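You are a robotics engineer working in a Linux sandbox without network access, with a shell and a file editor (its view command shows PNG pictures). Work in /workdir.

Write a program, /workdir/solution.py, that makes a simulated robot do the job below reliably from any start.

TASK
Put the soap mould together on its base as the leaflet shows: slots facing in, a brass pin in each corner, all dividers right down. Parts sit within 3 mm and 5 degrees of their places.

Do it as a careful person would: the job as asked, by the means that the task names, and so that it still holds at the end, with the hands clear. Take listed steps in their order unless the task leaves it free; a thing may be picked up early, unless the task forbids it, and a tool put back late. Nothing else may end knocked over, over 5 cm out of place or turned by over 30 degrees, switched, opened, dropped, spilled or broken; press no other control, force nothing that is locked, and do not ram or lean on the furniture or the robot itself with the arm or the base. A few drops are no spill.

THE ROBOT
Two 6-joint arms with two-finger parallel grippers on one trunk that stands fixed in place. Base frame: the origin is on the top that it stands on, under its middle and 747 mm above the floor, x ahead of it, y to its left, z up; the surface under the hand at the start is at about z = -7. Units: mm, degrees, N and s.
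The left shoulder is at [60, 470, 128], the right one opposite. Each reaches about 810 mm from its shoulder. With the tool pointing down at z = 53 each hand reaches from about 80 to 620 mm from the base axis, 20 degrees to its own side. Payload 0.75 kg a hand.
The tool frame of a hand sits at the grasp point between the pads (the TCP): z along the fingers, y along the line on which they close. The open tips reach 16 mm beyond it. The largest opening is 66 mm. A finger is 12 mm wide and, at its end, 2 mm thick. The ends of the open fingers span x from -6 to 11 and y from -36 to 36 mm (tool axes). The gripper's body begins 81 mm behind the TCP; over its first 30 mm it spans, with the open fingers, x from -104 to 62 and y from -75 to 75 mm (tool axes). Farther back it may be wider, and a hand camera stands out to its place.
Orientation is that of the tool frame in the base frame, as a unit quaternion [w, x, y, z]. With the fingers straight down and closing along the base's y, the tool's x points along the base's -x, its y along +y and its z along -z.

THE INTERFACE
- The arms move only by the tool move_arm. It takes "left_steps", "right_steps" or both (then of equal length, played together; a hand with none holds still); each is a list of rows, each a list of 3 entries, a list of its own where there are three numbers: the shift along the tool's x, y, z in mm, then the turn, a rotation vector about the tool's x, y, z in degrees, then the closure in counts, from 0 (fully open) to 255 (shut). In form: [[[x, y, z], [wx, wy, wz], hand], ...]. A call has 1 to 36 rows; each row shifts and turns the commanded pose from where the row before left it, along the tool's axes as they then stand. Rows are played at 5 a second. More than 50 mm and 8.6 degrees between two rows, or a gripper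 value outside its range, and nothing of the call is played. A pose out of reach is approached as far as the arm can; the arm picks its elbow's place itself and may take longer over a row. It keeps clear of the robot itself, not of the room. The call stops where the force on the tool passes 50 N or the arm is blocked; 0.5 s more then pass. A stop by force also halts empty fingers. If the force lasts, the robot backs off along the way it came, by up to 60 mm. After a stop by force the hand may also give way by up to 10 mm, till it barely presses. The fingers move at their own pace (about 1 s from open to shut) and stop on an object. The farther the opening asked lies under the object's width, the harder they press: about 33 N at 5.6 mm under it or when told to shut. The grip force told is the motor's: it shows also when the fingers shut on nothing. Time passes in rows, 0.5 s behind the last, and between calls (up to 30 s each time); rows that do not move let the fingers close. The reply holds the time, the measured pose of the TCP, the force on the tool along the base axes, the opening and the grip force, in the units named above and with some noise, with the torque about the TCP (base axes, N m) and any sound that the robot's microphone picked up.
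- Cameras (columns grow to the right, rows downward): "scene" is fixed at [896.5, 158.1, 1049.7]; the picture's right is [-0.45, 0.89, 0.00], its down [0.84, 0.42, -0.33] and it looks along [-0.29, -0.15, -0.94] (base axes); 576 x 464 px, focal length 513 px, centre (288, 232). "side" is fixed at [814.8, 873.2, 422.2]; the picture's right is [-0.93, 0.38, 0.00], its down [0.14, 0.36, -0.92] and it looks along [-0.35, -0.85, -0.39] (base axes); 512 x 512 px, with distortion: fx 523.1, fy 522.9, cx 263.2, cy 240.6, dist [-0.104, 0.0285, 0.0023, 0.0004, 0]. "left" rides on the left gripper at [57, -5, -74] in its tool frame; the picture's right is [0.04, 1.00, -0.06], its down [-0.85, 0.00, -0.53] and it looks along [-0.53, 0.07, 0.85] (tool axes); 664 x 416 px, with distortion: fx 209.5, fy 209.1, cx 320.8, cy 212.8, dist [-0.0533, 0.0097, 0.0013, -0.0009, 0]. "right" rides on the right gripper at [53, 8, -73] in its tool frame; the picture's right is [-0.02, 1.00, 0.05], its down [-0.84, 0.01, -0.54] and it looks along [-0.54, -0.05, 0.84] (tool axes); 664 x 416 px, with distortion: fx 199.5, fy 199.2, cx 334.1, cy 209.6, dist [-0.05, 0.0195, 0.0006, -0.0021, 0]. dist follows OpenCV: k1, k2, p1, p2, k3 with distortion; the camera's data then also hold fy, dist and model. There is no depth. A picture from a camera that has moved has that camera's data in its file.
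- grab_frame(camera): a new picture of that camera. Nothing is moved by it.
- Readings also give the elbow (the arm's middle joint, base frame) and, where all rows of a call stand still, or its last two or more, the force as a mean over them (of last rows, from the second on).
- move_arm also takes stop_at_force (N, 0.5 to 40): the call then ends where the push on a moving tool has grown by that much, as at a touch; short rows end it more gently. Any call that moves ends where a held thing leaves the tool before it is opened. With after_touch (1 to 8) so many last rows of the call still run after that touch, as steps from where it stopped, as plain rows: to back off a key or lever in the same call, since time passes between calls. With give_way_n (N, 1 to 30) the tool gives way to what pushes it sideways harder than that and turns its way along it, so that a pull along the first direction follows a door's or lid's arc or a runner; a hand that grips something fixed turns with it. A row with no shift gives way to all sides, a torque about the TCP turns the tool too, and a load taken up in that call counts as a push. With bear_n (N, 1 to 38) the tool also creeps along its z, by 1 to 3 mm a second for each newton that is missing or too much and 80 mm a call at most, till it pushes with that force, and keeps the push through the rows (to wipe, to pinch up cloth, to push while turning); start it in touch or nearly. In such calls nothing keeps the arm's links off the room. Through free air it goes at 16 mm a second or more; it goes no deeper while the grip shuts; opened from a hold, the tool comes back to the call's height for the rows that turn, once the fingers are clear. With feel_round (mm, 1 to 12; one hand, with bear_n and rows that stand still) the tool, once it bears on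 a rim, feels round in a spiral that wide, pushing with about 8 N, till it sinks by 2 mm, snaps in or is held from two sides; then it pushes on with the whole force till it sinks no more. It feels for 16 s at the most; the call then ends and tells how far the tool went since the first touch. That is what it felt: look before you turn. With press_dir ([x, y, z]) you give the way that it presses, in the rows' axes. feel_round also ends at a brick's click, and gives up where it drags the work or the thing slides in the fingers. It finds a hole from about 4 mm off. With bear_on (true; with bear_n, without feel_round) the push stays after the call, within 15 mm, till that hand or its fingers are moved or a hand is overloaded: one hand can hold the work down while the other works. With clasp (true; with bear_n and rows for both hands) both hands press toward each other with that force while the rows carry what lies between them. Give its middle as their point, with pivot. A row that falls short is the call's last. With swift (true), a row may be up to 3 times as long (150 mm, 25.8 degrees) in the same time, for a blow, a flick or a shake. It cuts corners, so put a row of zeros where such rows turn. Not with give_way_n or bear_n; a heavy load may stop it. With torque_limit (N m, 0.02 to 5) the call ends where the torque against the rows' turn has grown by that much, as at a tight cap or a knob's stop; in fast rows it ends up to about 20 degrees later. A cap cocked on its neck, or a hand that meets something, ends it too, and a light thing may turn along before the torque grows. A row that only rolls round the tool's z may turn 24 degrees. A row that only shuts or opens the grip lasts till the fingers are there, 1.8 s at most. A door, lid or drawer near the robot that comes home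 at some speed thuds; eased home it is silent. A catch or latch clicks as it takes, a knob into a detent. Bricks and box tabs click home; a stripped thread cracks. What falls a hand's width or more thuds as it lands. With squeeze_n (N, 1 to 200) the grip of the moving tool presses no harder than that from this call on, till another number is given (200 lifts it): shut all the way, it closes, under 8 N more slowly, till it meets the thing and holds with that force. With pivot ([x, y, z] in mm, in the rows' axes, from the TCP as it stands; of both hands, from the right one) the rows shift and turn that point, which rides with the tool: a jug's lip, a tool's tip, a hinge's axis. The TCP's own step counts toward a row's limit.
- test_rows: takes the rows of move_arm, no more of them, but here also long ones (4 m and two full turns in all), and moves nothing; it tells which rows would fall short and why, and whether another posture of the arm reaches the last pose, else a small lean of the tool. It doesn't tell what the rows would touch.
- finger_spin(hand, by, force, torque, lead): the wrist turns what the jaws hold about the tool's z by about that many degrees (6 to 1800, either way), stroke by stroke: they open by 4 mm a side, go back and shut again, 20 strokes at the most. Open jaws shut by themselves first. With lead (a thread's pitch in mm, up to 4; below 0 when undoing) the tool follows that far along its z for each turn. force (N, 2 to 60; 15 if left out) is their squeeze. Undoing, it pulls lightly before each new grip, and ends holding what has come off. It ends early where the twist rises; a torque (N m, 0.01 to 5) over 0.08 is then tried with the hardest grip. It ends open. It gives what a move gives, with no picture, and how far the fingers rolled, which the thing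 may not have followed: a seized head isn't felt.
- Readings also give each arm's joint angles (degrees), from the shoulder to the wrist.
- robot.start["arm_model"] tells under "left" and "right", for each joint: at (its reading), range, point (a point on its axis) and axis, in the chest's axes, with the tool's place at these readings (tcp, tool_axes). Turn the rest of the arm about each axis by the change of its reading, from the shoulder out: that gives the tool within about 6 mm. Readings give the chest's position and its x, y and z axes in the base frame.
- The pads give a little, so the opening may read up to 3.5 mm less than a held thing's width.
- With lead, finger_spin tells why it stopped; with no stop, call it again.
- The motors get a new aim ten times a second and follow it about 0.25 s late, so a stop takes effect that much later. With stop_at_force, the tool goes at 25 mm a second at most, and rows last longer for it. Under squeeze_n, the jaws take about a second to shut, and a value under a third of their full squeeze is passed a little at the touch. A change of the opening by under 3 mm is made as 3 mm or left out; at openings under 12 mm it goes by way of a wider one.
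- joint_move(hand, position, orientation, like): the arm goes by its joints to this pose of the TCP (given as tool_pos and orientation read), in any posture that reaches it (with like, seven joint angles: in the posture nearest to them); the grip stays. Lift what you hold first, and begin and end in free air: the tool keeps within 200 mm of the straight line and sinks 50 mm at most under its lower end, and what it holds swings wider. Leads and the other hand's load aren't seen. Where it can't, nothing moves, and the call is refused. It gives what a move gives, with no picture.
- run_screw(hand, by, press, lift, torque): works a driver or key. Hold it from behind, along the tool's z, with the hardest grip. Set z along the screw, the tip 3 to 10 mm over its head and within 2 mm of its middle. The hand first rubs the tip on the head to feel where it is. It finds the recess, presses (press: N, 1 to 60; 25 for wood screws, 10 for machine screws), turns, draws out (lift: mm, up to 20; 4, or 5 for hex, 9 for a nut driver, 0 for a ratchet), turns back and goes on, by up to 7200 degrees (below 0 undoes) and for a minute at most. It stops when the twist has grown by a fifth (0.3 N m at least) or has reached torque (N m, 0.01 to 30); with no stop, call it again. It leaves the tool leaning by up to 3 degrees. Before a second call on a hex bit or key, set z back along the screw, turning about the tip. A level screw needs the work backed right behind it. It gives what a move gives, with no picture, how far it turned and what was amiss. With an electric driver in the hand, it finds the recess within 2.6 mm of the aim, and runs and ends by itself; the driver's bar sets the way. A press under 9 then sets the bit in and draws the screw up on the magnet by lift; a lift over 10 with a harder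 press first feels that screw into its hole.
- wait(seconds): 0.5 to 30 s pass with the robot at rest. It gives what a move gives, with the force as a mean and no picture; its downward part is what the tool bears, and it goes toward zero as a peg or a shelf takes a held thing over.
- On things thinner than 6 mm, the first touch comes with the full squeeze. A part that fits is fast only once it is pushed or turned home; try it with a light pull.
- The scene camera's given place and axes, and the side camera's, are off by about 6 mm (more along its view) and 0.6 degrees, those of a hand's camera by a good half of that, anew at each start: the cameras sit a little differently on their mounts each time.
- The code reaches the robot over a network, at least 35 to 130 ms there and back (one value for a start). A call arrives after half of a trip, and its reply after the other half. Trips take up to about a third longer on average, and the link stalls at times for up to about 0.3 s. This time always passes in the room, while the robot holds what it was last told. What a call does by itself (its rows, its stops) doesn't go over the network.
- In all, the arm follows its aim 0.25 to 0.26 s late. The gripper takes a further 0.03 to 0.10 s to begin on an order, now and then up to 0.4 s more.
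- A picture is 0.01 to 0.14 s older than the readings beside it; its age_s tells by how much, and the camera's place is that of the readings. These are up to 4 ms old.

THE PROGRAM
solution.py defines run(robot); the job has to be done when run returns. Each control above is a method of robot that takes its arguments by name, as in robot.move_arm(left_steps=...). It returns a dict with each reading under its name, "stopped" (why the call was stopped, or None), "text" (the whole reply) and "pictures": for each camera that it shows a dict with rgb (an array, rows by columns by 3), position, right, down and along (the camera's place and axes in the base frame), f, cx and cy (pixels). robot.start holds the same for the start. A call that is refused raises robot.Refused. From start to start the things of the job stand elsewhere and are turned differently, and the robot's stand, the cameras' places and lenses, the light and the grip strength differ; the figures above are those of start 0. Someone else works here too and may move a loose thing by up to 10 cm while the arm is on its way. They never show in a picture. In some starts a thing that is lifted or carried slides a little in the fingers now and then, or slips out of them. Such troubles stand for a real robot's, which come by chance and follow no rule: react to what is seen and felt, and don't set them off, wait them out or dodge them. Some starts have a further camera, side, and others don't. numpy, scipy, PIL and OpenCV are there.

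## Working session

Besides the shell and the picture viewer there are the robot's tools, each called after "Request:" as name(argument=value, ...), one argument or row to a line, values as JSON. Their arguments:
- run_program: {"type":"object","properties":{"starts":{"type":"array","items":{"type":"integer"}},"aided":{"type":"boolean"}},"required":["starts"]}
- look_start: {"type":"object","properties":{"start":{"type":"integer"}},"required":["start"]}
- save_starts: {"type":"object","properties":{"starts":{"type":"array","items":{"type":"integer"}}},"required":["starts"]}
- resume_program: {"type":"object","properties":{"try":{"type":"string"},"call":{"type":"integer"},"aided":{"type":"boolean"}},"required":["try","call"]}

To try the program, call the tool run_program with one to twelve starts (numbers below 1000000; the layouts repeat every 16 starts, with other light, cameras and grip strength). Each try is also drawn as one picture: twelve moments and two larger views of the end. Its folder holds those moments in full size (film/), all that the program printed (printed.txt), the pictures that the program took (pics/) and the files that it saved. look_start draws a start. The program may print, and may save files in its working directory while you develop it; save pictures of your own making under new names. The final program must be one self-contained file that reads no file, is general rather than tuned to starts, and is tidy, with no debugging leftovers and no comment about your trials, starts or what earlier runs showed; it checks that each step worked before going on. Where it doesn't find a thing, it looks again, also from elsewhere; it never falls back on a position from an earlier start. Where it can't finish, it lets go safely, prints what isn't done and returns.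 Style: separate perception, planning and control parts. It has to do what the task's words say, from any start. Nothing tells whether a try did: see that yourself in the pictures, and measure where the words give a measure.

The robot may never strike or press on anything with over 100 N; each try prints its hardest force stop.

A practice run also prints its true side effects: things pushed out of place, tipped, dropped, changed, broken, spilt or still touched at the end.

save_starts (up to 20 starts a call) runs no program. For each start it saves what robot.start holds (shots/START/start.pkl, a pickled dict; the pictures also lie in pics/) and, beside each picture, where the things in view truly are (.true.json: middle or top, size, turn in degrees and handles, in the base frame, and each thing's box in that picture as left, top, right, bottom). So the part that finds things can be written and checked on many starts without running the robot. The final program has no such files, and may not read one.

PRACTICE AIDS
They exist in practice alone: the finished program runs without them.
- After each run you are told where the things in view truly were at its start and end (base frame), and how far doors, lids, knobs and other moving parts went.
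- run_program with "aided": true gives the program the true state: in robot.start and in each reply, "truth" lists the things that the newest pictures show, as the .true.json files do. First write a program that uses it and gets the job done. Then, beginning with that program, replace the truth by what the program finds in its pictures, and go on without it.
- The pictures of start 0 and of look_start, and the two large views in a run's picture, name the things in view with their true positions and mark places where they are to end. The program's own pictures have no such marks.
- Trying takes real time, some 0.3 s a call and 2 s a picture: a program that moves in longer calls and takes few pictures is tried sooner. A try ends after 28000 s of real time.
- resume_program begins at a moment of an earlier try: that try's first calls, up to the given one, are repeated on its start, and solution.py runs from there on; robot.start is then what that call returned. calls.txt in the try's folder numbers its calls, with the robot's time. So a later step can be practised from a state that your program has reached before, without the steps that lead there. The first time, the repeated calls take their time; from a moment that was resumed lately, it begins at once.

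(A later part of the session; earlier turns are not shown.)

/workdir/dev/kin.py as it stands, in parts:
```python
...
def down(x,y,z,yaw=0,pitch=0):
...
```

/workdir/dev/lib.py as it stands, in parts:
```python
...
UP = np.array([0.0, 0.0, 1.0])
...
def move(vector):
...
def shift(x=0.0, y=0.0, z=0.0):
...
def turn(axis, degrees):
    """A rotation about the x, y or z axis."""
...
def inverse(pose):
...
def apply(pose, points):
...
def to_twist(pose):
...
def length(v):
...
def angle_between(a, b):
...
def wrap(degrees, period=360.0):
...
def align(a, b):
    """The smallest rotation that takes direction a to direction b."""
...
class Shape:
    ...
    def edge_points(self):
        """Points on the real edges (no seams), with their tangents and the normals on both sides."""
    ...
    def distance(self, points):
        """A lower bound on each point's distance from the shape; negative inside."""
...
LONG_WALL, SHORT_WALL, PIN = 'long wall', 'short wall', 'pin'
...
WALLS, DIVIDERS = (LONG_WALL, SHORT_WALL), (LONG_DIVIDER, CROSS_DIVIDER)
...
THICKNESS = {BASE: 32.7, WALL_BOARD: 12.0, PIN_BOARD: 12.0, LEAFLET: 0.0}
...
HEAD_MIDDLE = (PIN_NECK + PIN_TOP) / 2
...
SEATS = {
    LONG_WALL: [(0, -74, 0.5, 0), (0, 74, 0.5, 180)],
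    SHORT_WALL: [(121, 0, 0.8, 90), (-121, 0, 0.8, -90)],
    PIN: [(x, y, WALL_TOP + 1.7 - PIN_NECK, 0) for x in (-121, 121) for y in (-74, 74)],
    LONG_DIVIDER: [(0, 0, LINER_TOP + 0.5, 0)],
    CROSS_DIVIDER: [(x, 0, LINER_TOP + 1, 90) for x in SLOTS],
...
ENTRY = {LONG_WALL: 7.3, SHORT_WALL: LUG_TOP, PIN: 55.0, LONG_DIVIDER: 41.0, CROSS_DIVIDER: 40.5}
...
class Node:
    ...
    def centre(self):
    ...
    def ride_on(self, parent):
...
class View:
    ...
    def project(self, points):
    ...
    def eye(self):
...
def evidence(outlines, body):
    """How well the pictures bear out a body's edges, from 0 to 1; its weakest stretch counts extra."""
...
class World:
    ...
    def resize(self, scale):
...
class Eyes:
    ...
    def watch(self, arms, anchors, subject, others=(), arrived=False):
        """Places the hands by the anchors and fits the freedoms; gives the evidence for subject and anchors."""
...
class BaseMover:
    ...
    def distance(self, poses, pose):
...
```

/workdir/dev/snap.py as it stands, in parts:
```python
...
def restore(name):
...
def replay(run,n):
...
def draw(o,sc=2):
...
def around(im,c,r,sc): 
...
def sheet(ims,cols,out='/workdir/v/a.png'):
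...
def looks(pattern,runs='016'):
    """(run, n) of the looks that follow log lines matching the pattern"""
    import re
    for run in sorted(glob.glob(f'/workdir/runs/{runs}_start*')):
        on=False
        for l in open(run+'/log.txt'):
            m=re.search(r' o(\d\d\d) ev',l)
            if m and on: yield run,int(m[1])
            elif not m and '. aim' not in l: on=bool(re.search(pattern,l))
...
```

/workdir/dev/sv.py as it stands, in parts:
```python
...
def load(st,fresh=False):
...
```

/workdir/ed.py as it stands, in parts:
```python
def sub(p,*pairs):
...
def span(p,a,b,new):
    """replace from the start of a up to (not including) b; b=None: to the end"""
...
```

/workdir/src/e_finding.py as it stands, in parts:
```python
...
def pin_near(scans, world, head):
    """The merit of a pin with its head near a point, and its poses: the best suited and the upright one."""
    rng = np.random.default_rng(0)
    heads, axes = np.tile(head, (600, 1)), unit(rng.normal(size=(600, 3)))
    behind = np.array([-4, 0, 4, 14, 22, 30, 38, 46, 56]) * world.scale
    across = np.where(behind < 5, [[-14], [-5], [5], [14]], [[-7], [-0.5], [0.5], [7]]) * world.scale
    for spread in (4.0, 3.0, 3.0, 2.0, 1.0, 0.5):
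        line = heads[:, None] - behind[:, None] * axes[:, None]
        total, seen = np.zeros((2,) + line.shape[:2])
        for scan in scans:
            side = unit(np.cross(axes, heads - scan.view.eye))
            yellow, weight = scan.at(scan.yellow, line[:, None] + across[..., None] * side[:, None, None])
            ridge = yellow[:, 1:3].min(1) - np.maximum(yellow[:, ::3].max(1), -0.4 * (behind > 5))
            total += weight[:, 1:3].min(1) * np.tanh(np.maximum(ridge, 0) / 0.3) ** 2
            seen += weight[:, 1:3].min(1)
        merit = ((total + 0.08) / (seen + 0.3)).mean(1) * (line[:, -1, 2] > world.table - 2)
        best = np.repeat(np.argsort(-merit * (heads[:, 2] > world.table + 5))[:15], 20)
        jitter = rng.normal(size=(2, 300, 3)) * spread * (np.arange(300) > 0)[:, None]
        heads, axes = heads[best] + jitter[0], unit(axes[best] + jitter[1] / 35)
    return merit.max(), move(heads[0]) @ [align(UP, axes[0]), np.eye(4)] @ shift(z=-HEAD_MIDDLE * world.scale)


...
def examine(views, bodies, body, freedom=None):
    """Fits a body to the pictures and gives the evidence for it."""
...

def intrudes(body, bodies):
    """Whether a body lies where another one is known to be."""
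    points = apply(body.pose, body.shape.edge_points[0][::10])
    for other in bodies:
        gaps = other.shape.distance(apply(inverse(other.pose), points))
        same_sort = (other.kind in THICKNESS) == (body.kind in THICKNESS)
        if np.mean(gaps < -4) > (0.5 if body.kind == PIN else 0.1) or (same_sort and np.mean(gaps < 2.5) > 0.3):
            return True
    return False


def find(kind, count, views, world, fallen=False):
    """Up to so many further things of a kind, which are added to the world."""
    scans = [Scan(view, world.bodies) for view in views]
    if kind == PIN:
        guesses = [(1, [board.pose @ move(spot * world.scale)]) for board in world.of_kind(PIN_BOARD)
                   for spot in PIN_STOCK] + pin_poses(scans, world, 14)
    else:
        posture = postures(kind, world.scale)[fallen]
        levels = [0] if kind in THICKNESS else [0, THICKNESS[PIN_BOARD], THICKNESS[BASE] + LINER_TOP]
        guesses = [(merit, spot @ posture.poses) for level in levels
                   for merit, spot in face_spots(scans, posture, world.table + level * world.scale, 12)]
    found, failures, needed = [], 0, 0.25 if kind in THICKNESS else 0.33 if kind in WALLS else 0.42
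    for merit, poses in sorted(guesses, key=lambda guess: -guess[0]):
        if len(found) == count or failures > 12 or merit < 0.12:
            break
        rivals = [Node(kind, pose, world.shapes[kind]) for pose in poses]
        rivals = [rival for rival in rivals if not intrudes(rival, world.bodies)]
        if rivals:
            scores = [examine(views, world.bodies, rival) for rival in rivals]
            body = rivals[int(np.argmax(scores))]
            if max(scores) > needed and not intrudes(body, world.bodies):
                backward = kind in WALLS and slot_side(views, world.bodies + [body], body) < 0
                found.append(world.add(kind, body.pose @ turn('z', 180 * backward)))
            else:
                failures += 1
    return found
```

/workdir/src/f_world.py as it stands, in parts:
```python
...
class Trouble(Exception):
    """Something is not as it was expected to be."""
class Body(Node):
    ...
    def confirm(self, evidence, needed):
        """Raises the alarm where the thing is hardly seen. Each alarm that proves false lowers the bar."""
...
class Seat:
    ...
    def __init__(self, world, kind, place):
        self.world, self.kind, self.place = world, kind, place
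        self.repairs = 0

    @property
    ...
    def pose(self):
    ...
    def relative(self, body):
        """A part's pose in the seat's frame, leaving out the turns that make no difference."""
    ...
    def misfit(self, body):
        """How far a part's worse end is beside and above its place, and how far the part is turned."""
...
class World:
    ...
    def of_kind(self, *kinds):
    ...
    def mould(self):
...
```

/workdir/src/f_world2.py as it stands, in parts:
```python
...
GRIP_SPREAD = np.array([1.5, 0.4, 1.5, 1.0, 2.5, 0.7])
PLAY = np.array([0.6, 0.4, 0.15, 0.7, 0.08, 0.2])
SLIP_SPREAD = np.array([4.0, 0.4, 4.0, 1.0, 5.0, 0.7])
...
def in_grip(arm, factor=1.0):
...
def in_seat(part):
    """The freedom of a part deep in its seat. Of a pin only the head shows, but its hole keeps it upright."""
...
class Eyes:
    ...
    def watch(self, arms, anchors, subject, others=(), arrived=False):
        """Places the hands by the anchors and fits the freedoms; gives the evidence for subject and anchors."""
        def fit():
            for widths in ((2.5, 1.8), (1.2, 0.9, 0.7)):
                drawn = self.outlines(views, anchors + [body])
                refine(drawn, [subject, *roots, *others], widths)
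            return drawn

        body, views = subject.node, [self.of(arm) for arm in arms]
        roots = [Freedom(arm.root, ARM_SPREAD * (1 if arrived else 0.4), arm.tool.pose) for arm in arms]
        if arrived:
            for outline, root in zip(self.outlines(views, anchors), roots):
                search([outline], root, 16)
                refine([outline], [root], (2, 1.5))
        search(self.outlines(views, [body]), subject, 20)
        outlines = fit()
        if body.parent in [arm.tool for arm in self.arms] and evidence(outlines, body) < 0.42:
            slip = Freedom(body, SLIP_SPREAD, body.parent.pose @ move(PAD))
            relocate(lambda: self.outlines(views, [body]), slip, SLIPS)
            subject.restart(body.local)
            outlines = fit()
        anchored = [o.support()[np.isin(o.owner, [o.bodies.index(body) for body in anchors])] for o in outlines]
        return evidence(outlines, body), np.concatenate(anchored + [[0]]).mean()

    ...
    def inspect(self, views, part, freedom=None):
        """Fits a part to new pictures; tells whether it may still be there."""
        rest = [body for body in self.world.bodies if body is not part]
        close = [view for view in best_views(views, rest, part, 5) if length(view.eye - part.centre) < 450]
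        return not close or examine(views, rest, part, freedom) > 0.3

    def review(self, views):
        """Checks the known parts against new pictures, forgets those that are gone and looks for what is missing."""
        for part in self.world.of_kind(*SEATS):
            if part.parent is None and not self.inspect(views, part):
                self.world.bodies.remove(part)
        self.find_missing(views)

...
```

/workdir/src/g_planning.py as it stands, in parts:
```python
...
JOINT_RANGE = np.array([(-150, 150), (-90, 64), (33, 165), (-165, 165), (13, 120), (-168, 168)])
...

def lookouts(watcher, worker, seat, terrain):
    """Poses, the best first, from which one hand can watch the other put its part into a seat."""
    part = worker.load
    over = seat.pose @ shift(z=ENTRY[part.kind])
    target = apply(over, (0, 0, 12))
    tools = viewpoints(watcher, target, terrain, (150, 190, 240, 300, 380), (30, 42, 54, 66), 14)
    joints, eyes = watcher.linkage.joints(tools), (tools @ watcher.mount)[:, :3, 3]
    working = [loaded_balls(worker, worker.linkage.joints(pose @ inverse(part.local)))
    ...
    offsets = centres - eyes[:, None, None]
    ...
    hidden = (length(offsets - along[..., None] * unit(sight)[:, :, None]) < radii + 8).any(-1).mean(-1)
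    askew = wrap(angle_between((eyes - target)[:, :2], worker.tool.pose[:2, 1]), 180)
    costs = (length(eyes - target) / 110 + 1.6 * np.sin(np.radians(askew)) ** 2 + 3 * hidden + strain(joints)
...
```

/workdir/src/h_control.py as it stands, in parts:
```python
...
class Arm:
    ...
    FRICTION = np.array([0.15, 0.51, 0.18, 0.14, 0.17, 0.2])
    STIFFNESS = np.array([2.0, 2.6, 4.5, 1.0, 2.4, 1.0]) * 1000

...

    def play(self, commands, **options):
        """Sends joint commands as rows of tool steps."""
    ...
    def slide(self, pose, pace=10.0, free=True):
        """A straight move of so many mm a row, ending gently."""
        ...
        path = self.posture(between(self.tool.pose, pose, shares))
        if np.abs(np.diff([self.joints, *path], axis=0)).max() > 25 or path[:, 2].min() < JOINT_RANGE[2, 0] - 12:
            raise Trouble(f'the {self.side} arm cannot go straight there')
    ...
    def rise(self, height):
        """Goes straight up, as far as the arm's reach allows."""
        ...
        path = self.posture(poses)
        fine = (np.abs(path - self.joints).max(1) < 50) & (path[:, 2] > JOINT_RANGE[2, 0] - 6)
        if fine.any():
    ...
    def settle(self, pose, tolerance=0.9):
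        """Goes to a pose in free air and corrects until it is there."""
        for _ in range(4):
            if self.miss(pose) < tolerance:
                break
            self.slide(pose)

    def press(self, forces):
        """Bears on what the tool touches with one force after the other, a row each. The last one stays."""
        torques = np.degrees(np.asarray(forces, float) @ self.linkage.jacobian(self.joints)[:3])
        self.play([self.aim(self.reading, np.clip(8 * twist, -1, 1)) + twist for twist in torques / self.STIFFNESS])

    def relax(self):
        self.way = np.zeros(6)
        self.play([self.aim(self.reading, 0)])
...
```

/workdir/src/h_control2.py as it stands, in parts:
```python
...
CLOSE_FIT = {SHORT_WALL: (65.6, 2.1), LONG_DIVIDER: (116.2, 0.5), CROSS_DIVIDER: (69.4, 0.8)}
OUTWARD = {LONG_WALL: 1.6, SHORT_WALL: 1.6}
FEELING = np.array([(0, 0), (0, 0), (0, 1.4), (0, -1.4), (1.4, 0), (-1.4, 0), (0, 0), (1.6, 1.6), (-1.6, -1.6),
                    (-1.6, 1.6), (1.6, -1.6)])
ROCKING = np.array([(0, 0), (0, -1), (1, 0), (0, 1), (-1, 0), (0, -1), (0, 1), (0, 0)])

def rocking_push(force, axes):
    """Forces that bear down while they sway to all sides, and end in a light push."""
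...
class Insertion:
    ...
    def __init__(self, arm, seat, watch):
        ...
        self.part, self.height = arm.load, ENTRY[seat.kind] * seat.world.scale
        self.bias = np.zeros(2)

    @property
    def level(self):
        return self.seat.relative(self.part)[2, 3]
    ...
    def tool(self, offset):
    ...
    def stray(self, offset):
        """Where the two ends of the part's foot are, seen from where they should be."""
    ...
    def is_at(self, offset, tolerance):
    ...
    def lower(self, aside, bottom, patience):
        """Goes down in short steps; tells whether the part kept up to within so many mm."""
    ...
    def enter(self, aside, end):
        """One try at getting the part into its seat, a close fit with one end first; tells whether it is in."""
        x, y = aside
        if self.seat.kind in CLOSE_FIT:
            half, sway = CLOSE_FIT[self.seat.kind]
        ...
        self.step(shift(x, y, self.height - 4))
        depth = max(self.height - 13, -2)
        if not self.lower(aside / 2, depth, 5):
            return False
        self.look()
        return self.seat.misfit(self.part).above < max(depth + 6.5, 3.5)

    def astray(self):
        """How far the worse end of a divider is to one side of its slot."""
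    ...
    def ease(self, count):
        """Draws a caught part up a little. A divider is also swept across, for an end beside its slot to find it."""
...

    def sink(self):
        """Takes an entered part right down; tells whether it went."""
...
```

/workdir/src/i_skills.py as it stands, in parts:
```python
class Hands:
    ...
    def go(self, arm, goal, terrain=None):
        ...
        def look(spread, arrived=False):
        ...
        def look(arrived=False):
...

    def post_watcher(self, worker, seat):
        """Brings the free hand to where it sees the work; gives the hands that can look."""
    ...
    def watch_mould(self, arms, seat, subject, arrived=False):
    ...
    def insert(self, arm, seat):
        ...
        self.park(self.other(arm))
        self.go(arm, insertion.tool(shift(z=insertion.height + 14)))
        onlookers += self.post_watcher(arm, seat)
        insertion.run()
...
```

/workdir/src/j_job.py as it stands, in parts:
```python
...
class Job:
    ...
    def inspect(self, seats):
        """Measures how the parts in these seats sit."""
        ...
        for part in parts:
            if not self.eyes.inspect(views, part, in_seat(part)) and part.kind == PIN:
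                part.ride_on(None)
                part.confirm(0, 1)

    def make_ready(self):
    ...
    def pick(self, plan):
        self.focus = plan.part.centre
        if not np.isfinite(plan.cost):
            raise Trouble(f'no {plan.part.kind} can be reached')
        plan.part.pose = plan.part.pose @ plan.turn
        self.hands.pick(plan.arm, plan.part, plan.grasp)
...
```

```bash
cd /workdir; awk '$1>=724 && $1<=776' runs/021_start29/log.txt | cut -c1-130 | head -42; cp runs/021_start27/o084.jpg v/a.jpg
```

```text
 724  1124  FIND_MISSING 
 724  1124  o127 missing []
 724  1124   known: bb(478,-92,18;0) wb(459,-352,3;0) pb(536,224,18;0) lw(489,-16,54;1) lw(467,-167,54;0) sw(601,-110,54;0) sw(355
 724  1124 DELIVER right
 724  1124  INSERT right seat(pin -121,74)
 726  1137   POST_WATCHER right seat(pin -121,74)
 727  1143     dist [231, 237] q [19.9 21.8 89.5 56.6 30.2 126.6]
 729  1143   o128 ev 0.78 0.76 d [0.2 0.2 0.5 0.4 -3.1 0.3] r 2 1 rel [5.0 1.9 71.6 1.8 -2.5 0.0]
 729  1143   ENTER [0.0 0.0] 1
 730  1145    . aim [-0.1 -0.2 60.6] err [1.4 -0.3 0.6 -0.1 0.1 0.3]
 731  1146    . aim [-0.1 -0.2 60.6] err [1.6 0.0 -0.9 -0.0 -0.1 0.2]
 732  1147    . aim [-0.1 -0.2 60.6] err [0.7 -0.2 -0.9 0.0 -0.2 0.1]
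 734  1147    o129 ev 0.79 0.75 d [-0.7 0.1 1.3 0.6 -0.5 0.4] r 2 1 rel [1.1 -1.0 58.6 -0.1 -0.9 -0.0]
 735  1149    . aim [-0.2 -0.2 60.6] err [0.2 -0.2 0.2 0.1 -0.1 -0.2]
 737  1149    o130 ev 0.68 0.76 d [0.4 -0.1 -0.3 0.4 -0.0 0.3] r 2 1 rel [0.2 -0.7 61.8 -0.2 -0.4 0.0]
 738  1151    . aim [-0.2 -0.2 52.6] err [0.5 -0.8 1.4 -0.3 -0.1 -0.1]
 739  1152    . aim [-0.5 0.2 48.8] err [0.8 -0.8 0.9 -0.3 -0.1 -0.0]
 740  1154    . aim [-0.7 0.3 43.6] err [0.1 -1.5 0.7 -0.3 -0.1 0.0]
 742  1154    o131 ev 0.73 0.72 d [-0.4 0.0 0.7 0.3 -0.4 0.2] r 2 1 rel [0.7 -1.5 43.5 -0.3 -0.5 0.0]
 742  1154   SINK
 743  1155    . aim [-0.2 0.9 37.6] err [0.6 -1.6 3.1 -0.2 -0.3 0.1]
 744  1157    . aim [-0.3 1.0 31.8] err [1.1 -2.1 3.4 -0.3 -0.2 0.2]
 745  1158    . aim [-0.7 1.3 26.0] err [1.8 -3.3 3.7 -0.6 -0.0 0.3]
 746  1159    . aim [-1.1 2.0 20.2] err [2.8 -4.3 3.8 -0.7 -0.2 0.4]
 747  1161    . aim [-1.7 2.5 14.4] err [3.0 -6.1 7.4 -1.0 0.0 0.5]
 748  1162    . aim [0.0 -0.0 29.8] err [1.7 -0.3 -5.0 0.2 -0.4 -0.0]
 749  1164    . aim [0.0 -0.0 24.8] err [1.3 -1.5 0.3 -0.2 0.0 0.1]
 751  1164    o132 ev 0.71 0.63 d [0.5 0.0 -1.3 0.2 0.1 0.1] r 2 2 rel [1.6 -2.7 25.9 -0.1 -0.2 0.0]
 752  1165    . aim [-0.7 0.8 20.1] err [1.9 -4.0 5.1 -0.4 0.1 0.4]
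 753  1167    . aim [-1.2 1.7 14.3] err [2.5 -5.8 7.8 -0.7 0.2 0.5]
 754  1168    . aim [0.0 -0.0 31.1] err [1.8 -0.5 -2.1 -0.0 -0.2 -0.1]
 755  1170    . aim [0.0 -0.0 29.0] err [1.3 -1.4 1.2 -0.2 0.2 0.2]
 757  1170    o133 ev 0.71 0.69 d [-0.1 0.1 0.3 0.3 -0.7 0.2] r 2 2 rel [0.8 -1.6 30.0 0.0 -0.4 0.0]
 758  1171    . aim [-0.7 2.2 24.5] err [1.7 -3.3 3.1 -0.6 -0.1 0.1]
 759  1173    . aim [-1.1 3.0 19.0] err [1.5 -5.2 7.1 -0.8 0.2 0.0]
 760  1174    . aim [0.0 0.0 36.1] err [1.9 0.3 -4.8 0.0 -0.6 -0.3]
 761  1176    . aim [0.0 0.0 31.3] err [0.9 -0.1 1.9 -0.2 -0.2 -0.1]
 763  1176    o134 ev 0.77 0.69 d [0.0 0.2 0.3 0.3 0.1 0.2] r 2 1 rel [0.3 -1.3 33.3 -0.6 -0.3 -0.0]
 764  1178    . aim [-0.5 -1.3 28.1] err [1.6 -1.6 2.9 -0.3 -0.0 0.1]
 765  1179    . aim [-1.0 -0.5 22.9] err [1.9 -3.3 4.4 -0.4 0.1 0.3]
 766  1180    . aim [-1.2 0.3 17.7] err [2.4 -4.7 4.6 -0.5 0.1 0.5]
 767  1182    . aim [-1.5 0.9 12.6] err [3.4 -5.5 5.3 -0.7 0.0 0.4]
```

View /workdir/v/a.jpg

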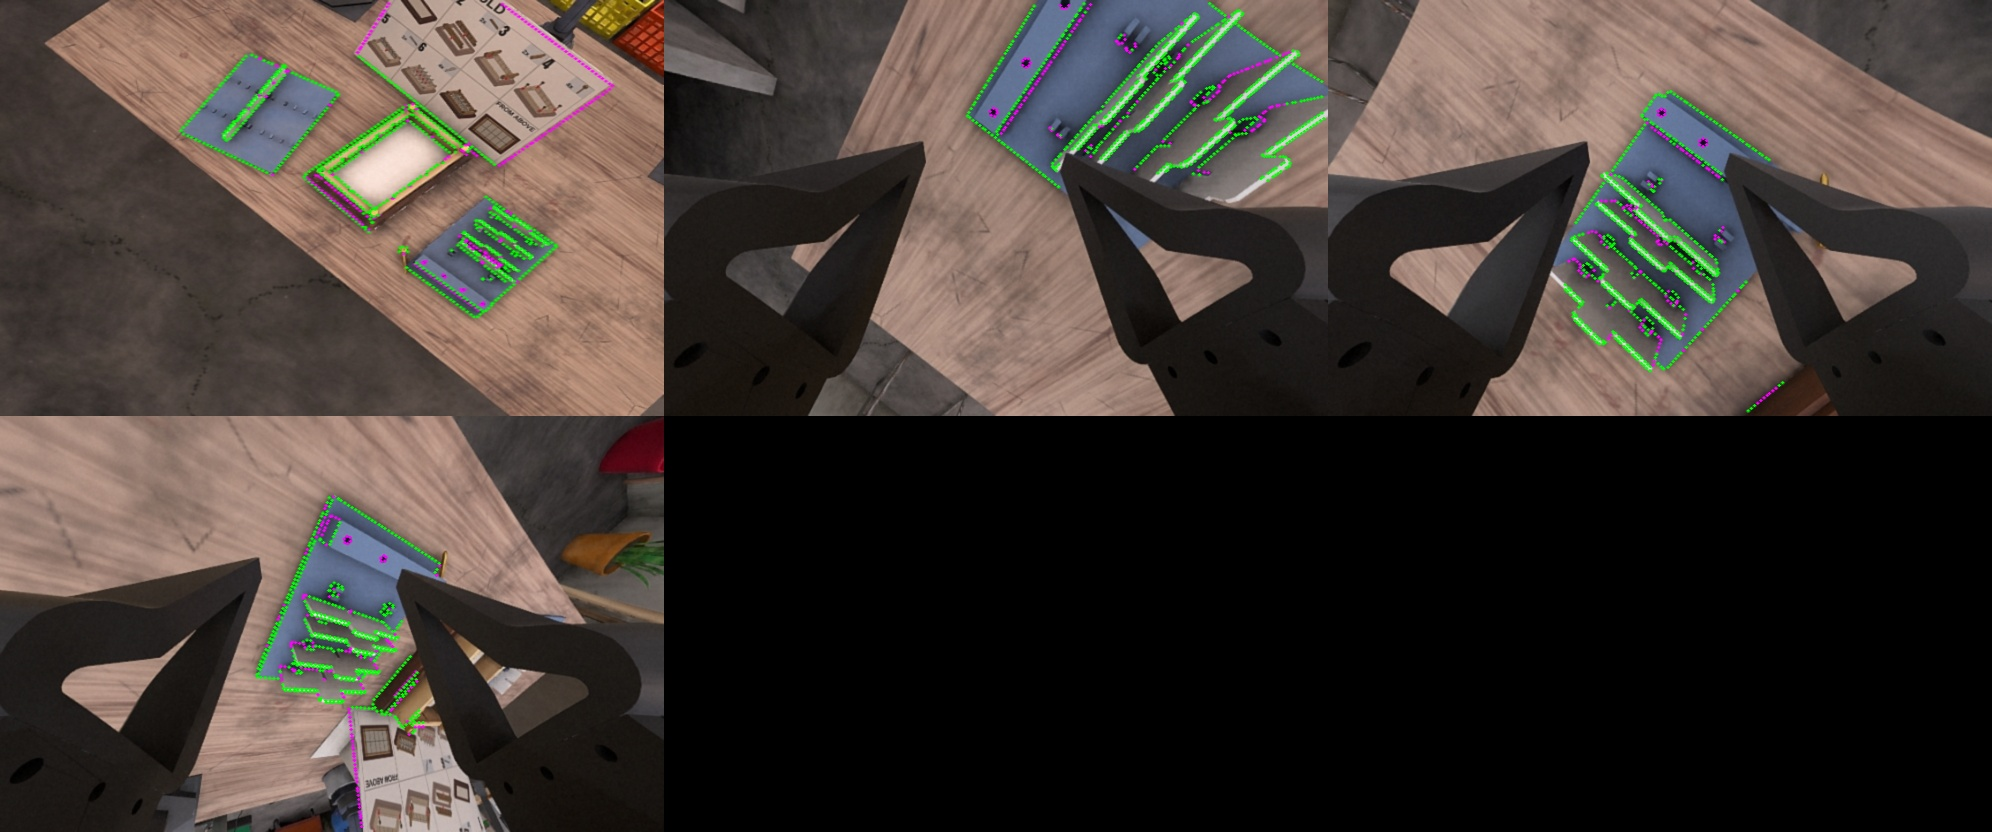

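```bash
cd /workdir/dev; export OMP_NUM_THREADS=1 OPENBLAS_NUM_THREADS=1; cat > zoom.py <<'E'
# python zoom.py run radius scale n n n : crops round the subject of looks, raw and overlaid
from snap import *
run='/workdir/runs/'+sys.argv[1]; r,sc=int(sys.argv[2]),int(sys.argv[3]); ims=[]
for n in map(int,sys.argv[4:]):
    job,arms,anchors,subject,a,k,calls=replay(run,n); keep=[]
    o0=job.eyes.outlines
    def o(*x): keep[:]=o0(*x); return keep[:]
    job.eyes.outlines=o; print(n,np.round(job.eyes.watch(arms,anchors,subject,*a,**k),2).tolist(),to_twist(subject.node.local))
    for ol in (keep*2)[:2]:
        c=ol.view.project(subject.node.centre[None])[0]
        ims+=[around(cv2.resize(ol.view.rgb[...,::-1].astype(np.uint8),None,fx=sc,fy=sc,interpolation=cv2.INTER_CUBIC),c,r,sc),around(draw(ol,sc),c,r,sc)]
sheet(ims,4)
E
python zoom.py 021_start29 45 4 130 133
```

```text
130 [0.68, 0.76] [-52.5  14.9  46.1 -44.5 119.2 -41.0]
133 [0.71, 0.69] [-53.3  14.1  45.0 -44.0 118.3 -40.1]
```

View /workdir/v/a.png

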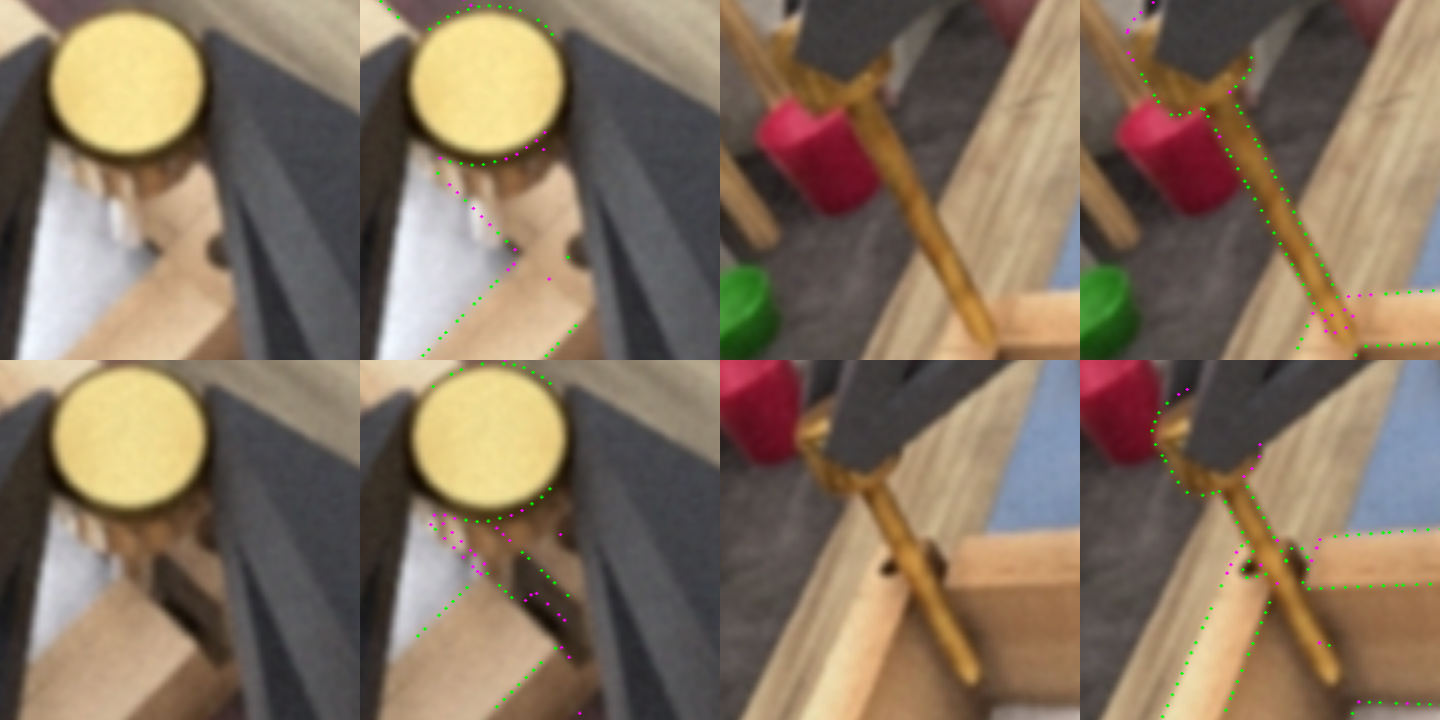

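```bash
cd /workdir; export OMP_NUM_THREADS=1 OPENBLAS_NUM_THREADS=1; awk '$1>=190 && $1<=213' runs/021_start29/log.txt | cut -c1-140 | tail -14; sed -n 5,6p runs/021_start29/calls.txt | cut -c1-250; cd dev; cat > t_seated.py <<'E'
from snap import *
for n in (72,75,84,88,100,130,150): print(n,restore(f'/workdir/runs/021_start29/s{n:03d}.pkl')[0].arms[1].width,end='; ')
print()
for run in sorted(glob.glob('/workdir/runs/021_start*')):
    ns=[n for r,n in looks('INSERT|POST|dist','021') if r==run]
    for n in ns[::2] if '24' not in run else ns[:7]:
        job,arms,anchors,subject,a,k,calls=replay(run,n); keep=[]; o0=job.eyes.outlines
        def o(*x): keep[:]=o0(*x); return keep[:]
        job.eyes.outlines=o; job.eyes.watch(arms,anchors,subject,*a,**k)
        print(run[-2:],n,subject.node.kind,' '.join(f'{b.kind[0]}{b.kind.split()[-1][0]}{evidence(keep,b):.2f}' for b in anchors))
E
python t_seated.py
```

```text
 199   406   o033 ev 0.60 0.81 d [-0.0 0.1 -0.0 -0.3 0.5 -0.1] r 1 2 rel [4.3 -0.4 45.6 -0.8 -1.5 0.7]
 199   406   ENTER [0.0 0.0] 1
 200   408    . aim [-2.1 -1.6 30.1] err [2.7 0.1 8.4 -0.6 -0.9 0.2]
 201   410    . aim [-2.1 -1.6 30.1] err [1.8 0.4 5.2 -0.2 -0.7 -0.0]
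 202   410    . aim [-2.1 -1.6 30.1] err [1.6 0.3 4.0 -0.1 -0.6 -0.0]
 203   412    . aim [-2.1 -1.6 30.1] err [1.4 0.2 3.7 -0.2 -0.5 0.0]
 205   412    o034 ev 0.69 0.82 d [-0.4 -0.0 -0.1 0.6 11.2 -0.5] r 2 2 rel [5.3 -1.2 37.1 -0.1 -8.9 0.8]
 206   414    . aim [-1.9 -1.7 30.1] err [-3.8 -0.0 -11.2 0.4 1.0 -0.2]
 207   416    . aim [-1.9 -1.7 30.1] err [-2.0 0.5 -9.3 0.5 0.9 -0.3]
 208   417    . aim [-1.9 -1.7 30.1] err [-1.8 -0.7 1.2 -0.4 0.4 -0.0]
 209   418    . aim [-1.9 -1.7 30.1] err [-2.9 0.5 -4.8 0.2 0.6 -0.3]
 211   418    o035 ev 0.69 0.81 d [-0.5 -0.0 -0.2 0.2 9.0 0.1] r 2 2 rel [-0.2 -1.0 27.1 0.3 -5.6 -0.1]
 211   418    TROUBLE the right arm cannot go straight there
 212   421 TAKE_STOCK
5 17.5 s move_arm
6 19.2 s move_arm
72 16.9; 75 16.9; 84 16.9; 88 16.9; 100 16.9; 130 16.9; 150 16.9; 
19 10 long wall bb0.77
19 30 short wall bb0.81 lw0.68 lw0.65
19 49 pin bb0.72 lw0.82 lw0.87 sw0.85 sw0.77
19 72 pin bb0.76 lw0.80 lw0.70 sw0.84 sw0.00 pp0.00 pp0.00
19 96 long divider bb0.48 lw0.68 lw0.84 sw0.56 sw0.00 pp0.00 pp0.00 pp0.00 pp0.00
19 115 cross divider bb0.38 lw0.48 lw0.77 sw0.75 sw0.63 pp0.35 pp0.95 pp0.93 pp0.80 ld0.21 cd0.64
19 134 cross divider bb0.57 lw0.63 lw0.71 sw0.58 sw0.77 pp0.00 pp0.37 pp0.79 pp0.78 ld0.66 cd0.56 cd0.52 cd0.74
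24 12 long wall bb0.74
24 23 long wall bb0.90 lw0.60
24 50 long wall bb0.88 lw0.54
24 61 short wall bb0.80 lw0.72 lw0.68
24 78 short wall bb0.57 lw0.07 lw0.16
24 106 short wall bb0.67 lw0.05 lw0.18
24 138 short wall bb0.60 lw0.06 lw0.20
27 7 long wall bb0.64
27 32 short wall bb0.52 lw0.72 lw0.80
27 49 pin bb0.43 lw0.84 lw0.66 sw0.91 sw0.00
27 78 pin bb0.97 lw0.85 lw0.88 sw0.00 sw0.77 pp0.00 pp0.00
29 7 long wall bb0.69
29 23 short wall bb0.74 lw0.70 lw0.81
29 43 short wall bb0.92 lw0.66 lw0.72 sw0.35
29 60 pin bb0.60 lw0.79 lw0.61 sw0.58 sw0.64 pp0.00
29 128 pin bb0.63 lw0.62 lw0.84 sw0.00 sw0.67 pp0.78 pp0.84
29 174 long divider bb0.54 lw0.78 lw0.74 sw0.60 sw0.72 pp0.68 pp0.00 pp0.63 pp0.00
29 195 cross divider bb0.60 lw0.61 lw0.61 sw0.78 sw0.68 pp0.78 pp0.00 pp0.00 pp0.78 ld0.39 cd0.63
29 223 cross divider bb0.42 lw0.59 lw0.60 sw0.60 sw0.54 pp0.88 pp0.84 pp0.12 pp0.19 ld0.43 cd0.86 cd0.61 cd0.67
```

```bash
cd /workdir; python - <<'E'
import pickle
s=pickle.load(open('shots/24/start.pkl','rb'))
m=s['arm_model']['left']
print([ (j.get('range')) for j in (m['joints'] if 'joints' in m else m)])
E
cat ed.py; sed -n 1,60p src/a_geometry.py | grep -n "import\|^def"; grep -n "^def \|^class \|    def " src/a_geometry.py
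```

```text
def sub(p,*pairs):
    s=open(p).read()
    for a,b in zip(pairs[::2],pairs[1::2]):
        assert s.count(a)==1,(p,a,s.count(a)); s=s.replace(a,b)
    open(p,'w').write(s)
def span(p,a,b,new):
    """replace from the start of a up to (not including) b; b=None: to the end"""
    s=open(p).read(); assert s.count(a)==1,(p,a,s.count(a)); i=s.index(a); j=len(s) if b is None else s.index(b,i+1)
    open(p,'w').write(s[:i]+new+s[j:])
6:import copy
7:import itertools
8:from collections import Counter, namedtuple
9:from contextlib import suppress
10:from dataclasses import dataclass, replace
11:from functools import cache, cached_property, partial
13:import cv2
14:import numpy as np
15:from scipy.optimize import least_squares
16:from scipy.spatial import ConvexHull
17:from scipy.spatial.transform import Rotation
26:def unit(v):
31:def frame(rotation, origin=(0, 0, 0)):
38:def move(vector):
42:def shift(x=0.0, y=0.0, z=0.0):
46:def turn(axis, degrees):
55:def inverse(pose):
59:def apply(pose, points):
26:def unit(v):
31:def frame(rotation, origin=(0, 0, 0)):
38:def move(vector):
42:def shift(x=0.0, y=0.0, z=0.0):
46:def turn(axis, degrees):
55:def inverse(pose):
59:def apply(pose, points):
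65:def from_twist(twist):
70:def to_twist(pose):
74:def between(start, end, shares):
79:def combinations(*values):
84:def length(v):
88:def angle_between(a, b):
92:def wrap(degrees, period=360.0):
96:def heading(pose):
100:def align(a, b):
108:class Solid:
111:    def __init__(self, lower, upper, material):
132:def prism(outline, axis, low, high, material):
139:def box(x, y, z, material):
143:def cone(x, y, z, radii, material, sides=16):
149:class Shape:
152:    def __init__(self, solids, scale=1.0):
164:    def seen_from(self, eye):
168:    def edge_points(self):
182:    def cast(self, origin, rays):
201:    def distance(self, points):Traceback (most recent call last):
  File "<stdin>", line 4, in <module>
AttributeError: 'str' object has no attribute 'get'
```

```bash
cd /workdir; python - <<'E'
import pickle
s=pickle.load(open('shots/24/start.pkl','rb'))
print(str(s['arm_model']['left'])[:1100])
E
```

```text
{'at': [36.14, -11.36, 0.01, 85.01, -0.07, 106.98, 36.13], 'range': [[-175.0, 175.0], [-104.0, 70.0], [0.0, 0.0], [2.0, 178.0], [-175.0, 175.0], [-105.0, 126.0], [-175.0, 175.0]], 'point': [[60.0, 470.0, -48.0], [60.0, 470.0, 0.0], [60.0, 470.0, 0.0], [59.4, 470.4, 305.9], [214.4, 357.2, 362.2], [291.9, 300.6, 390.4], [291.0, 301.4, 285.6]], 'axis': [[0.0, 0.0, -1.0], [0.5898, 0.8075, 0.0], [0.0, 0.0, 0.0], [0.5898, 0.8075, 0.0], [-0.7749, 0.566, -0.2816], [0.5896, 0.8077, 0.0011], [0.0082, -0.0073, 0.9999]], 'slides': [False, False, False, False, False, False, False], 'tcp': [290.3, 302.1, 190.6], 'tool_axes': [[-1.0, -0.0009, 0.0074], [-0.0008, 1.0, 0.0074], [-0.0074, 0.0073, -0.9999]]}
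```

```bash
cd /workdir; export OMP_NUM_THREADS=1 OPENBLAS_NUM_THREADS=1; python - <<'E'
from ed import *
# --- insertion
sub('src/h_control2.py','''FEELING = np.array([(0, 0), (0, 0), (0, 1.4), (0, -1.4), (1.4, 0), (-1.4, 0), (0, 0), (1.6, 1.6), (-1.6, -1.6),
                    (-1.6, 1.6), (1.6, -1.6)])
''','''FEELING = np.array([(0, 0), (0, 0), (0, 1.4), (0, -1.4), (0, 0), (1.4, 0), (-1.4, 0), (1.6, 1.6),
                    (0, 0), (-1.6, -1.6), (-1.6, 1.6), (1.6, -1.6)])
''','''        self.bias = np.zeros(2)

    @property
''','''        self.bias, self.lead, self.held = np.zeros(2), np.zeros(2), self.part.local
        self.arrival = self.tool(shift(0, -8 * (seat.kind == SHORT_WALL), self.height + 14))

    @property
''','''        for _ in range(4):
            for _ in range(4):
                if not self.is_at(offset, 0.8):
                    self.arm.slide(self.tool(offset), 6)
            self.look()
            if self.is_at(offset, 1.2):
                break
''','''        for _ in range(4):
            if length(to_twist(inverse(self.held) @ self.part.local)[3:]) > 12:
                raise Trouble(f'the {self.part.kind} has turned in the fingers')
            for _ in range(4):
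                if not self.is_at(offset, 0.8):
                    self.arm.slide(self.tool(offset), 6)
            self.look()
            if self.is_at(offset, 1.2):
                return
        if not self.is_at(offset, 4):
            raise Trouble(f'the {self.part.kind} cannot be lined up')
''','''        x, y = aside
        if self.seat.kind in CLOSE_FIT:''','''        x, y = aside + self.lead
        if self.seat.kind in CLOSE_FIT:''','''        depth = max(self.height - 13, -2)
        if not self.lower(aside / 2, depth, 5):
            return False
        self.look()
        return self.seat.misfit(self.part).above < max(depth + 6.5, 3.5)
''','''        self.lead = (self.lead - 0.6 * self.stray(shift(*aside, self.level)).mean(0)[:2]).clip(-2, 2)
        depth = max(self.height - 13, -2)
        if not self.lower(aside / 2, depth, 5) and depth > 0:
            return False
        self.look()
        beside, above, _ = self.seat.misfit(self.part)
        return beside < 7 and above < max(depth + 6.5, 12)
''')
span('src/h_control2.py','    def sink(self):',None,'''    def work_down(self):
        """Lowers an entered part, easing it wherever it catches; tells whether it got near the bottom."""
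        near = 9 if self.seat.kind in WALLS else 6
        for count, aside in enumerate(FEELING[:7] * (self.seat.kind not in DIVIDERS)):
            if count:
                self.ease(count)
            if self.level > max(self.height - 3, near):
                return False
            if self.lower(aside, -3, 4.5 + count) or (self.level < near and abs(self.astray()) < 1.6 + count / 4):
                return True
        return False

    def scrape(self):
        """Slides a wall that stands on the rim or on the liner across into its groove."""
        for force in (3, 4, 5):
            above, inward = self.seat.misfit(self.part).above, self.seat.relative(self.part)[1, 3]
            if above > 2.2:
                push = self.seat.pose[:3, :3] @ (0, force if above - inward > ENTRY[LONG_WALL] else -force, -2)
                self.arm.press(np.outer([0.5, 0.8, 1, 1, 1, 0.4], push))
                self.look()

    def press_home(self):
        """Presses harder and harder; tells whether the part went down."""
        for force in (4, 9, 16):
            self.arm.press(rocking_push(force, self.seat.pose))
            self.look()
            if self.seat.misfit(self.part).above < 1 + force / 16:
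                return True
            if self.seat.kind in WALLS:
                self.scrape()
        return self.seat.misfit(self.part).above < (2.5 if self.seat.kind in WALLS else 7)

    def run(self):
        self.look(True)
        for end in (1, -1, 1, -1):
            aside = FEELING[self.seat.tries % len(FEELING)]
            self.seat.tries += 1
            if self.enter(aside, end) and self.work_down() and self.press_home():
                return
            self.arm.rise(max(self.height + 8 - self.level, 3))
            self.look()
        raise Trouble(f'the {self.part.kind} does not go in')
''')
sub('src/f_world.py','        self.repairs = 0\n','        self.tries = self.repairs = 0\n')
sub('src/h_control.py','''        if np.abs(np.diff([self.joints, *path], axis=0)).max() > 25 or path[:, 2].min() < JOINT_RANGE[2, 0] - 12:''',
'''        if np.abs(np.diff([self.joints, *path], axis=0)).max() > 25 or self.leeway(path[-1]) < 0:''',
'''        fine = (np.abs(path - self.joints).max(1) < 50) & (path[:, 2] > JOINT_RANGE[2, 0] - 6)''',
'''        fine = (np.abs(path - self.joints).max(1) < 50) & (self.leeway(path) > 0.1)''',
'''    def play(self, commands''','''    def leeway(self, joints):
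        """How far the joint that is nearest to its end can still turn."""
        return np.minimum(joints - self.offsets - self.ENDS[0], self.ENDS[1] - joints + self.offsets).min(-1)

    def play(self, commands''',
'''    STIFFNESS =''','''    ENDS = np.array([(-173, -101, 21, -174, 0, -174), (173, 69, 175, 174, 125, 174)])
    STIFFNESS =''')
# --- watcher
sub('src/g_planning.py','def lookouts(watcher, worker, seat, terrain):','def lookouts(watcher, worker, seat, terrain, bearing):',
'''    """Poses, the best first, from which one hand can watch the other put its part into a seat."""''',
'''    """Poses, the best first, for watching a hand fill a seat, at a bearing from the line on which it closes."""''',
'''    askew = wrap(angle_between((eyes - target)[:, :2], worker.tool.pose[:2, 1]), 180)''',
'''    askew = angle_between((eyes - target)[:, :2], worker.tool.pose[:2, 1]) - bearing''')
sub('src/i_skills.py','def post_watcher(self, worker, seat):','def post_watcher(self, worker, seat, bearing=0):','lookouts(watcher, worker, seat, terrain)','lookouts(watcher, worker, seat, terrain, bearing)',
'''        self.go(arm, insertion.tool(shift(z=insertion.height + 14)))
''','''        self.go(arm, insertion.arrival)
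        if seat.kind == PIN and seat.tries:
            self.watch_mould(self.post_watcher(arm, seat, 90), seat, in_grip(arm, WRENCHED), True)
''')
sub('src/f_world2.py','''PLAY = np.array(''','''WRENCHED = np.array([1.0, 1.5, 1.0, 6.0, 0.5, 8.0])
PLAY = np.array(''',
'''        if body.parent in [arm.tool for arm in self.arms] and evidence(outlines, body) < 0.42:
''','''        may_slip = body.parent in [arm.tool for arm in self.arms] and (body.kind != PIN or len(arms) > 1)
        if may_slip and evidence(outlines, body) < 0.42:
''',
'''        """Fits a part to new pictures; tells whether it may still be there."""''','''        """Fits a part to new pictures and gives the evidence for it, which is full if none is near enough to tell."""''',
'''        return not close or examine(views, rest, part, freedom) > 0.3
''','''        return examine(views, rest, part, freedom) if close else 1.0
''',
'''            if part.parent is None and not self.inspect(views, part):
                self.world.bodies.remove(part)
''','''            if part.parent is None:
                gone = self.inspect(views, part) < 0.3
            else:
                gone = part in unfastened and self.inspect(views, part, in_seat(part)) < 0.26
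            if gone:
                self.world.bodies.remove(part)
''','''        for part in self.world.of_kind(*SEATS):
''','''        seated = self.world.mould[1:]
        unfastened = seated if all(part.kind in WALLS for part in seated) else []
        for part in self.world.of_kind(*SEATS):
''')
sub('src/j_job.py','''            if not self.eyes.inspect(views, part, in_seat(part)) and part.kind == PIN:
                part.ride_on(None)
                part.confirm(0, 1)
''','''            self.eyes.inspect(views, part, in_seat(part))
''','''        if not np.isfinite(plan.cost):
''','''        if not np.isfinite(plan.cost):
            self.world.bodies.remove(plan.part)
''')
# --- finder
sub('src/e_finding.py','''    """The merit of a pin with its head near a point, and its poses: the best suited and the upright one."""''','''    """The merit and the pose of the likeliest pin with its head near a point."""''',
'move(heads[0]) @ [align(UP, axes[0]), np.eye(4)] @ shift(z=-HEAD_MIDDLE * world.scale)','[move(heads[0]) @ align(UP, axes[0]) @ shift(z=-HEAD_MIDDLE * world.scale)]')
span('src/e_finding.py','def intrudes(','def find(','''def plausible(body, world):
    """Whether a body rests on something, and not where another one or the table is known to be."""
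    points = apply(body.pose, body.shape.edge_points[0][::5])
    nearest = lowest = points[:, 2].min() - world.table
    for other in world.bodies:
        gaps = other.shape.distance(apply(inverse(other.pose), points))
        same_sort = (other.kind in THICKNESS) == (body.kind in THICKNESS)
        if np.mean(gaps < -4) > (0.5 if body.kind == PIN else 0.1) or (same_sort and np.mean(gaps < 2.5) > 0.3):
            return False
        nearest = min(nearest, gaps.min())
    return lowest > -7 and nearest < 9


''')
sub('src/e_finding.py','if not intrudes(rival, world.bodies)]','if plausible(rival, world)]','and not intrudes(body, world.bodies):','and plausible(body, world):')
E
grep -n "intrudes" -r src dev/t_parts.py; cat dev/t_parts.py dev/sv.py
```

```text
from sv import *
ex=lib.examine; sc=[]
def examine(*a): r=ex(*a); sc.append(int(100*r)); return r
lib.examine=examine
ss=lib.slot_side
def slot_side(*a): r=ss(*a); sc.append(round(float(r),2)); return r
lib.slot_side=slot_side
for st in map(int,sys.argv[1:]):
    w,arms,fv,hv=load(st); s,B=truth_poses(things(st)); out=f'{st} '
    for k in (LONG_WALL,SHORT_WALL,LONG_DIVIDER,CROSS_DIVIDER,PIN):
        sc.clear(); t=time.time(); f=find(k,len(SEATS[k]),fv+hv,w); T=[apply(P,w.shapes[k].centre) for kk,P in B if kk==k]
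        out+=f'| {k[0]}{k.split()[-1][0]} {[x for x in sc if x>35 or isinstance(x,float)]} e={[int(min(length(b.centre-c) for c in T)) for b in f]} {time.time()-t:.0f}s '.replace(', ',',')
    print(out); pickle.dump([(b.kind,b.pose) for b in w.bodies],open(f'v/parts{st}.pkl','wb'))
from util import *
import lib,pickle,time,sys,os,types
from truth import truth_poses,things
STARTS=[16,17,18,20,21,22,23,25,26,28,30]
def load(st,fresh=False):
    D=pickle.load(open(f'/workdir/runs/014_start{st}/survey.pkl','rb')); robot=types.SimpleNamespace(start=D['start'])
    arms=[Arm(robot,s) for s in('left','right')]; w=World(); p=D['scene']; fv=[View(p,Node('c',camera_pose(p)))]; hv=[]
    for side,p,q,wd,_ in D['hand']:
        a=arms[side=='right']; a.reading,a.width=q,wd; hv.append(HandView(p,a))
    f=f'/workdir/v/cal{st}.pkl'
    if fresh or not os.path.exists(f):
        w.resize(rough_scale(fv,w.table))
        for k in THICKNESS: find(k,1,fv,w)
        c=Calibration(w,arms,fv,hv); ok=c.run(); s,B=truth_poses(things(st)); print(st,ok,c.values[:12],c.values[-2:],round(100*s,2),(w.base.pose-[P for k,P in B if k=='base'][0])[:3,3])
        pickle.dump((w.table,w.scale,[(b.kind,b.pose) for b in w.bodies],[(a.offsets,a.mount) for a in arms],fv[0].camera.pose),open(f,'wb')); w=World()
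    w.table,s,bs,cal,fv[0].camera.pose=pickle.load(open(f,'rb')); w.resize(s)
    for k,P in bs: w.add(k,P)
    for a,c in zip(arms,cal): a.calibrate(*c); a.reading=a.linkage.joints(parked(a))-a.offsets; a.width=66; a.calibrate(*c)
    for v in hv: v.place()
    return w,arms,fv,hv
if __name__=='__main__':
    for st in map(int,sys.argv[1:]): load(st,True)
```

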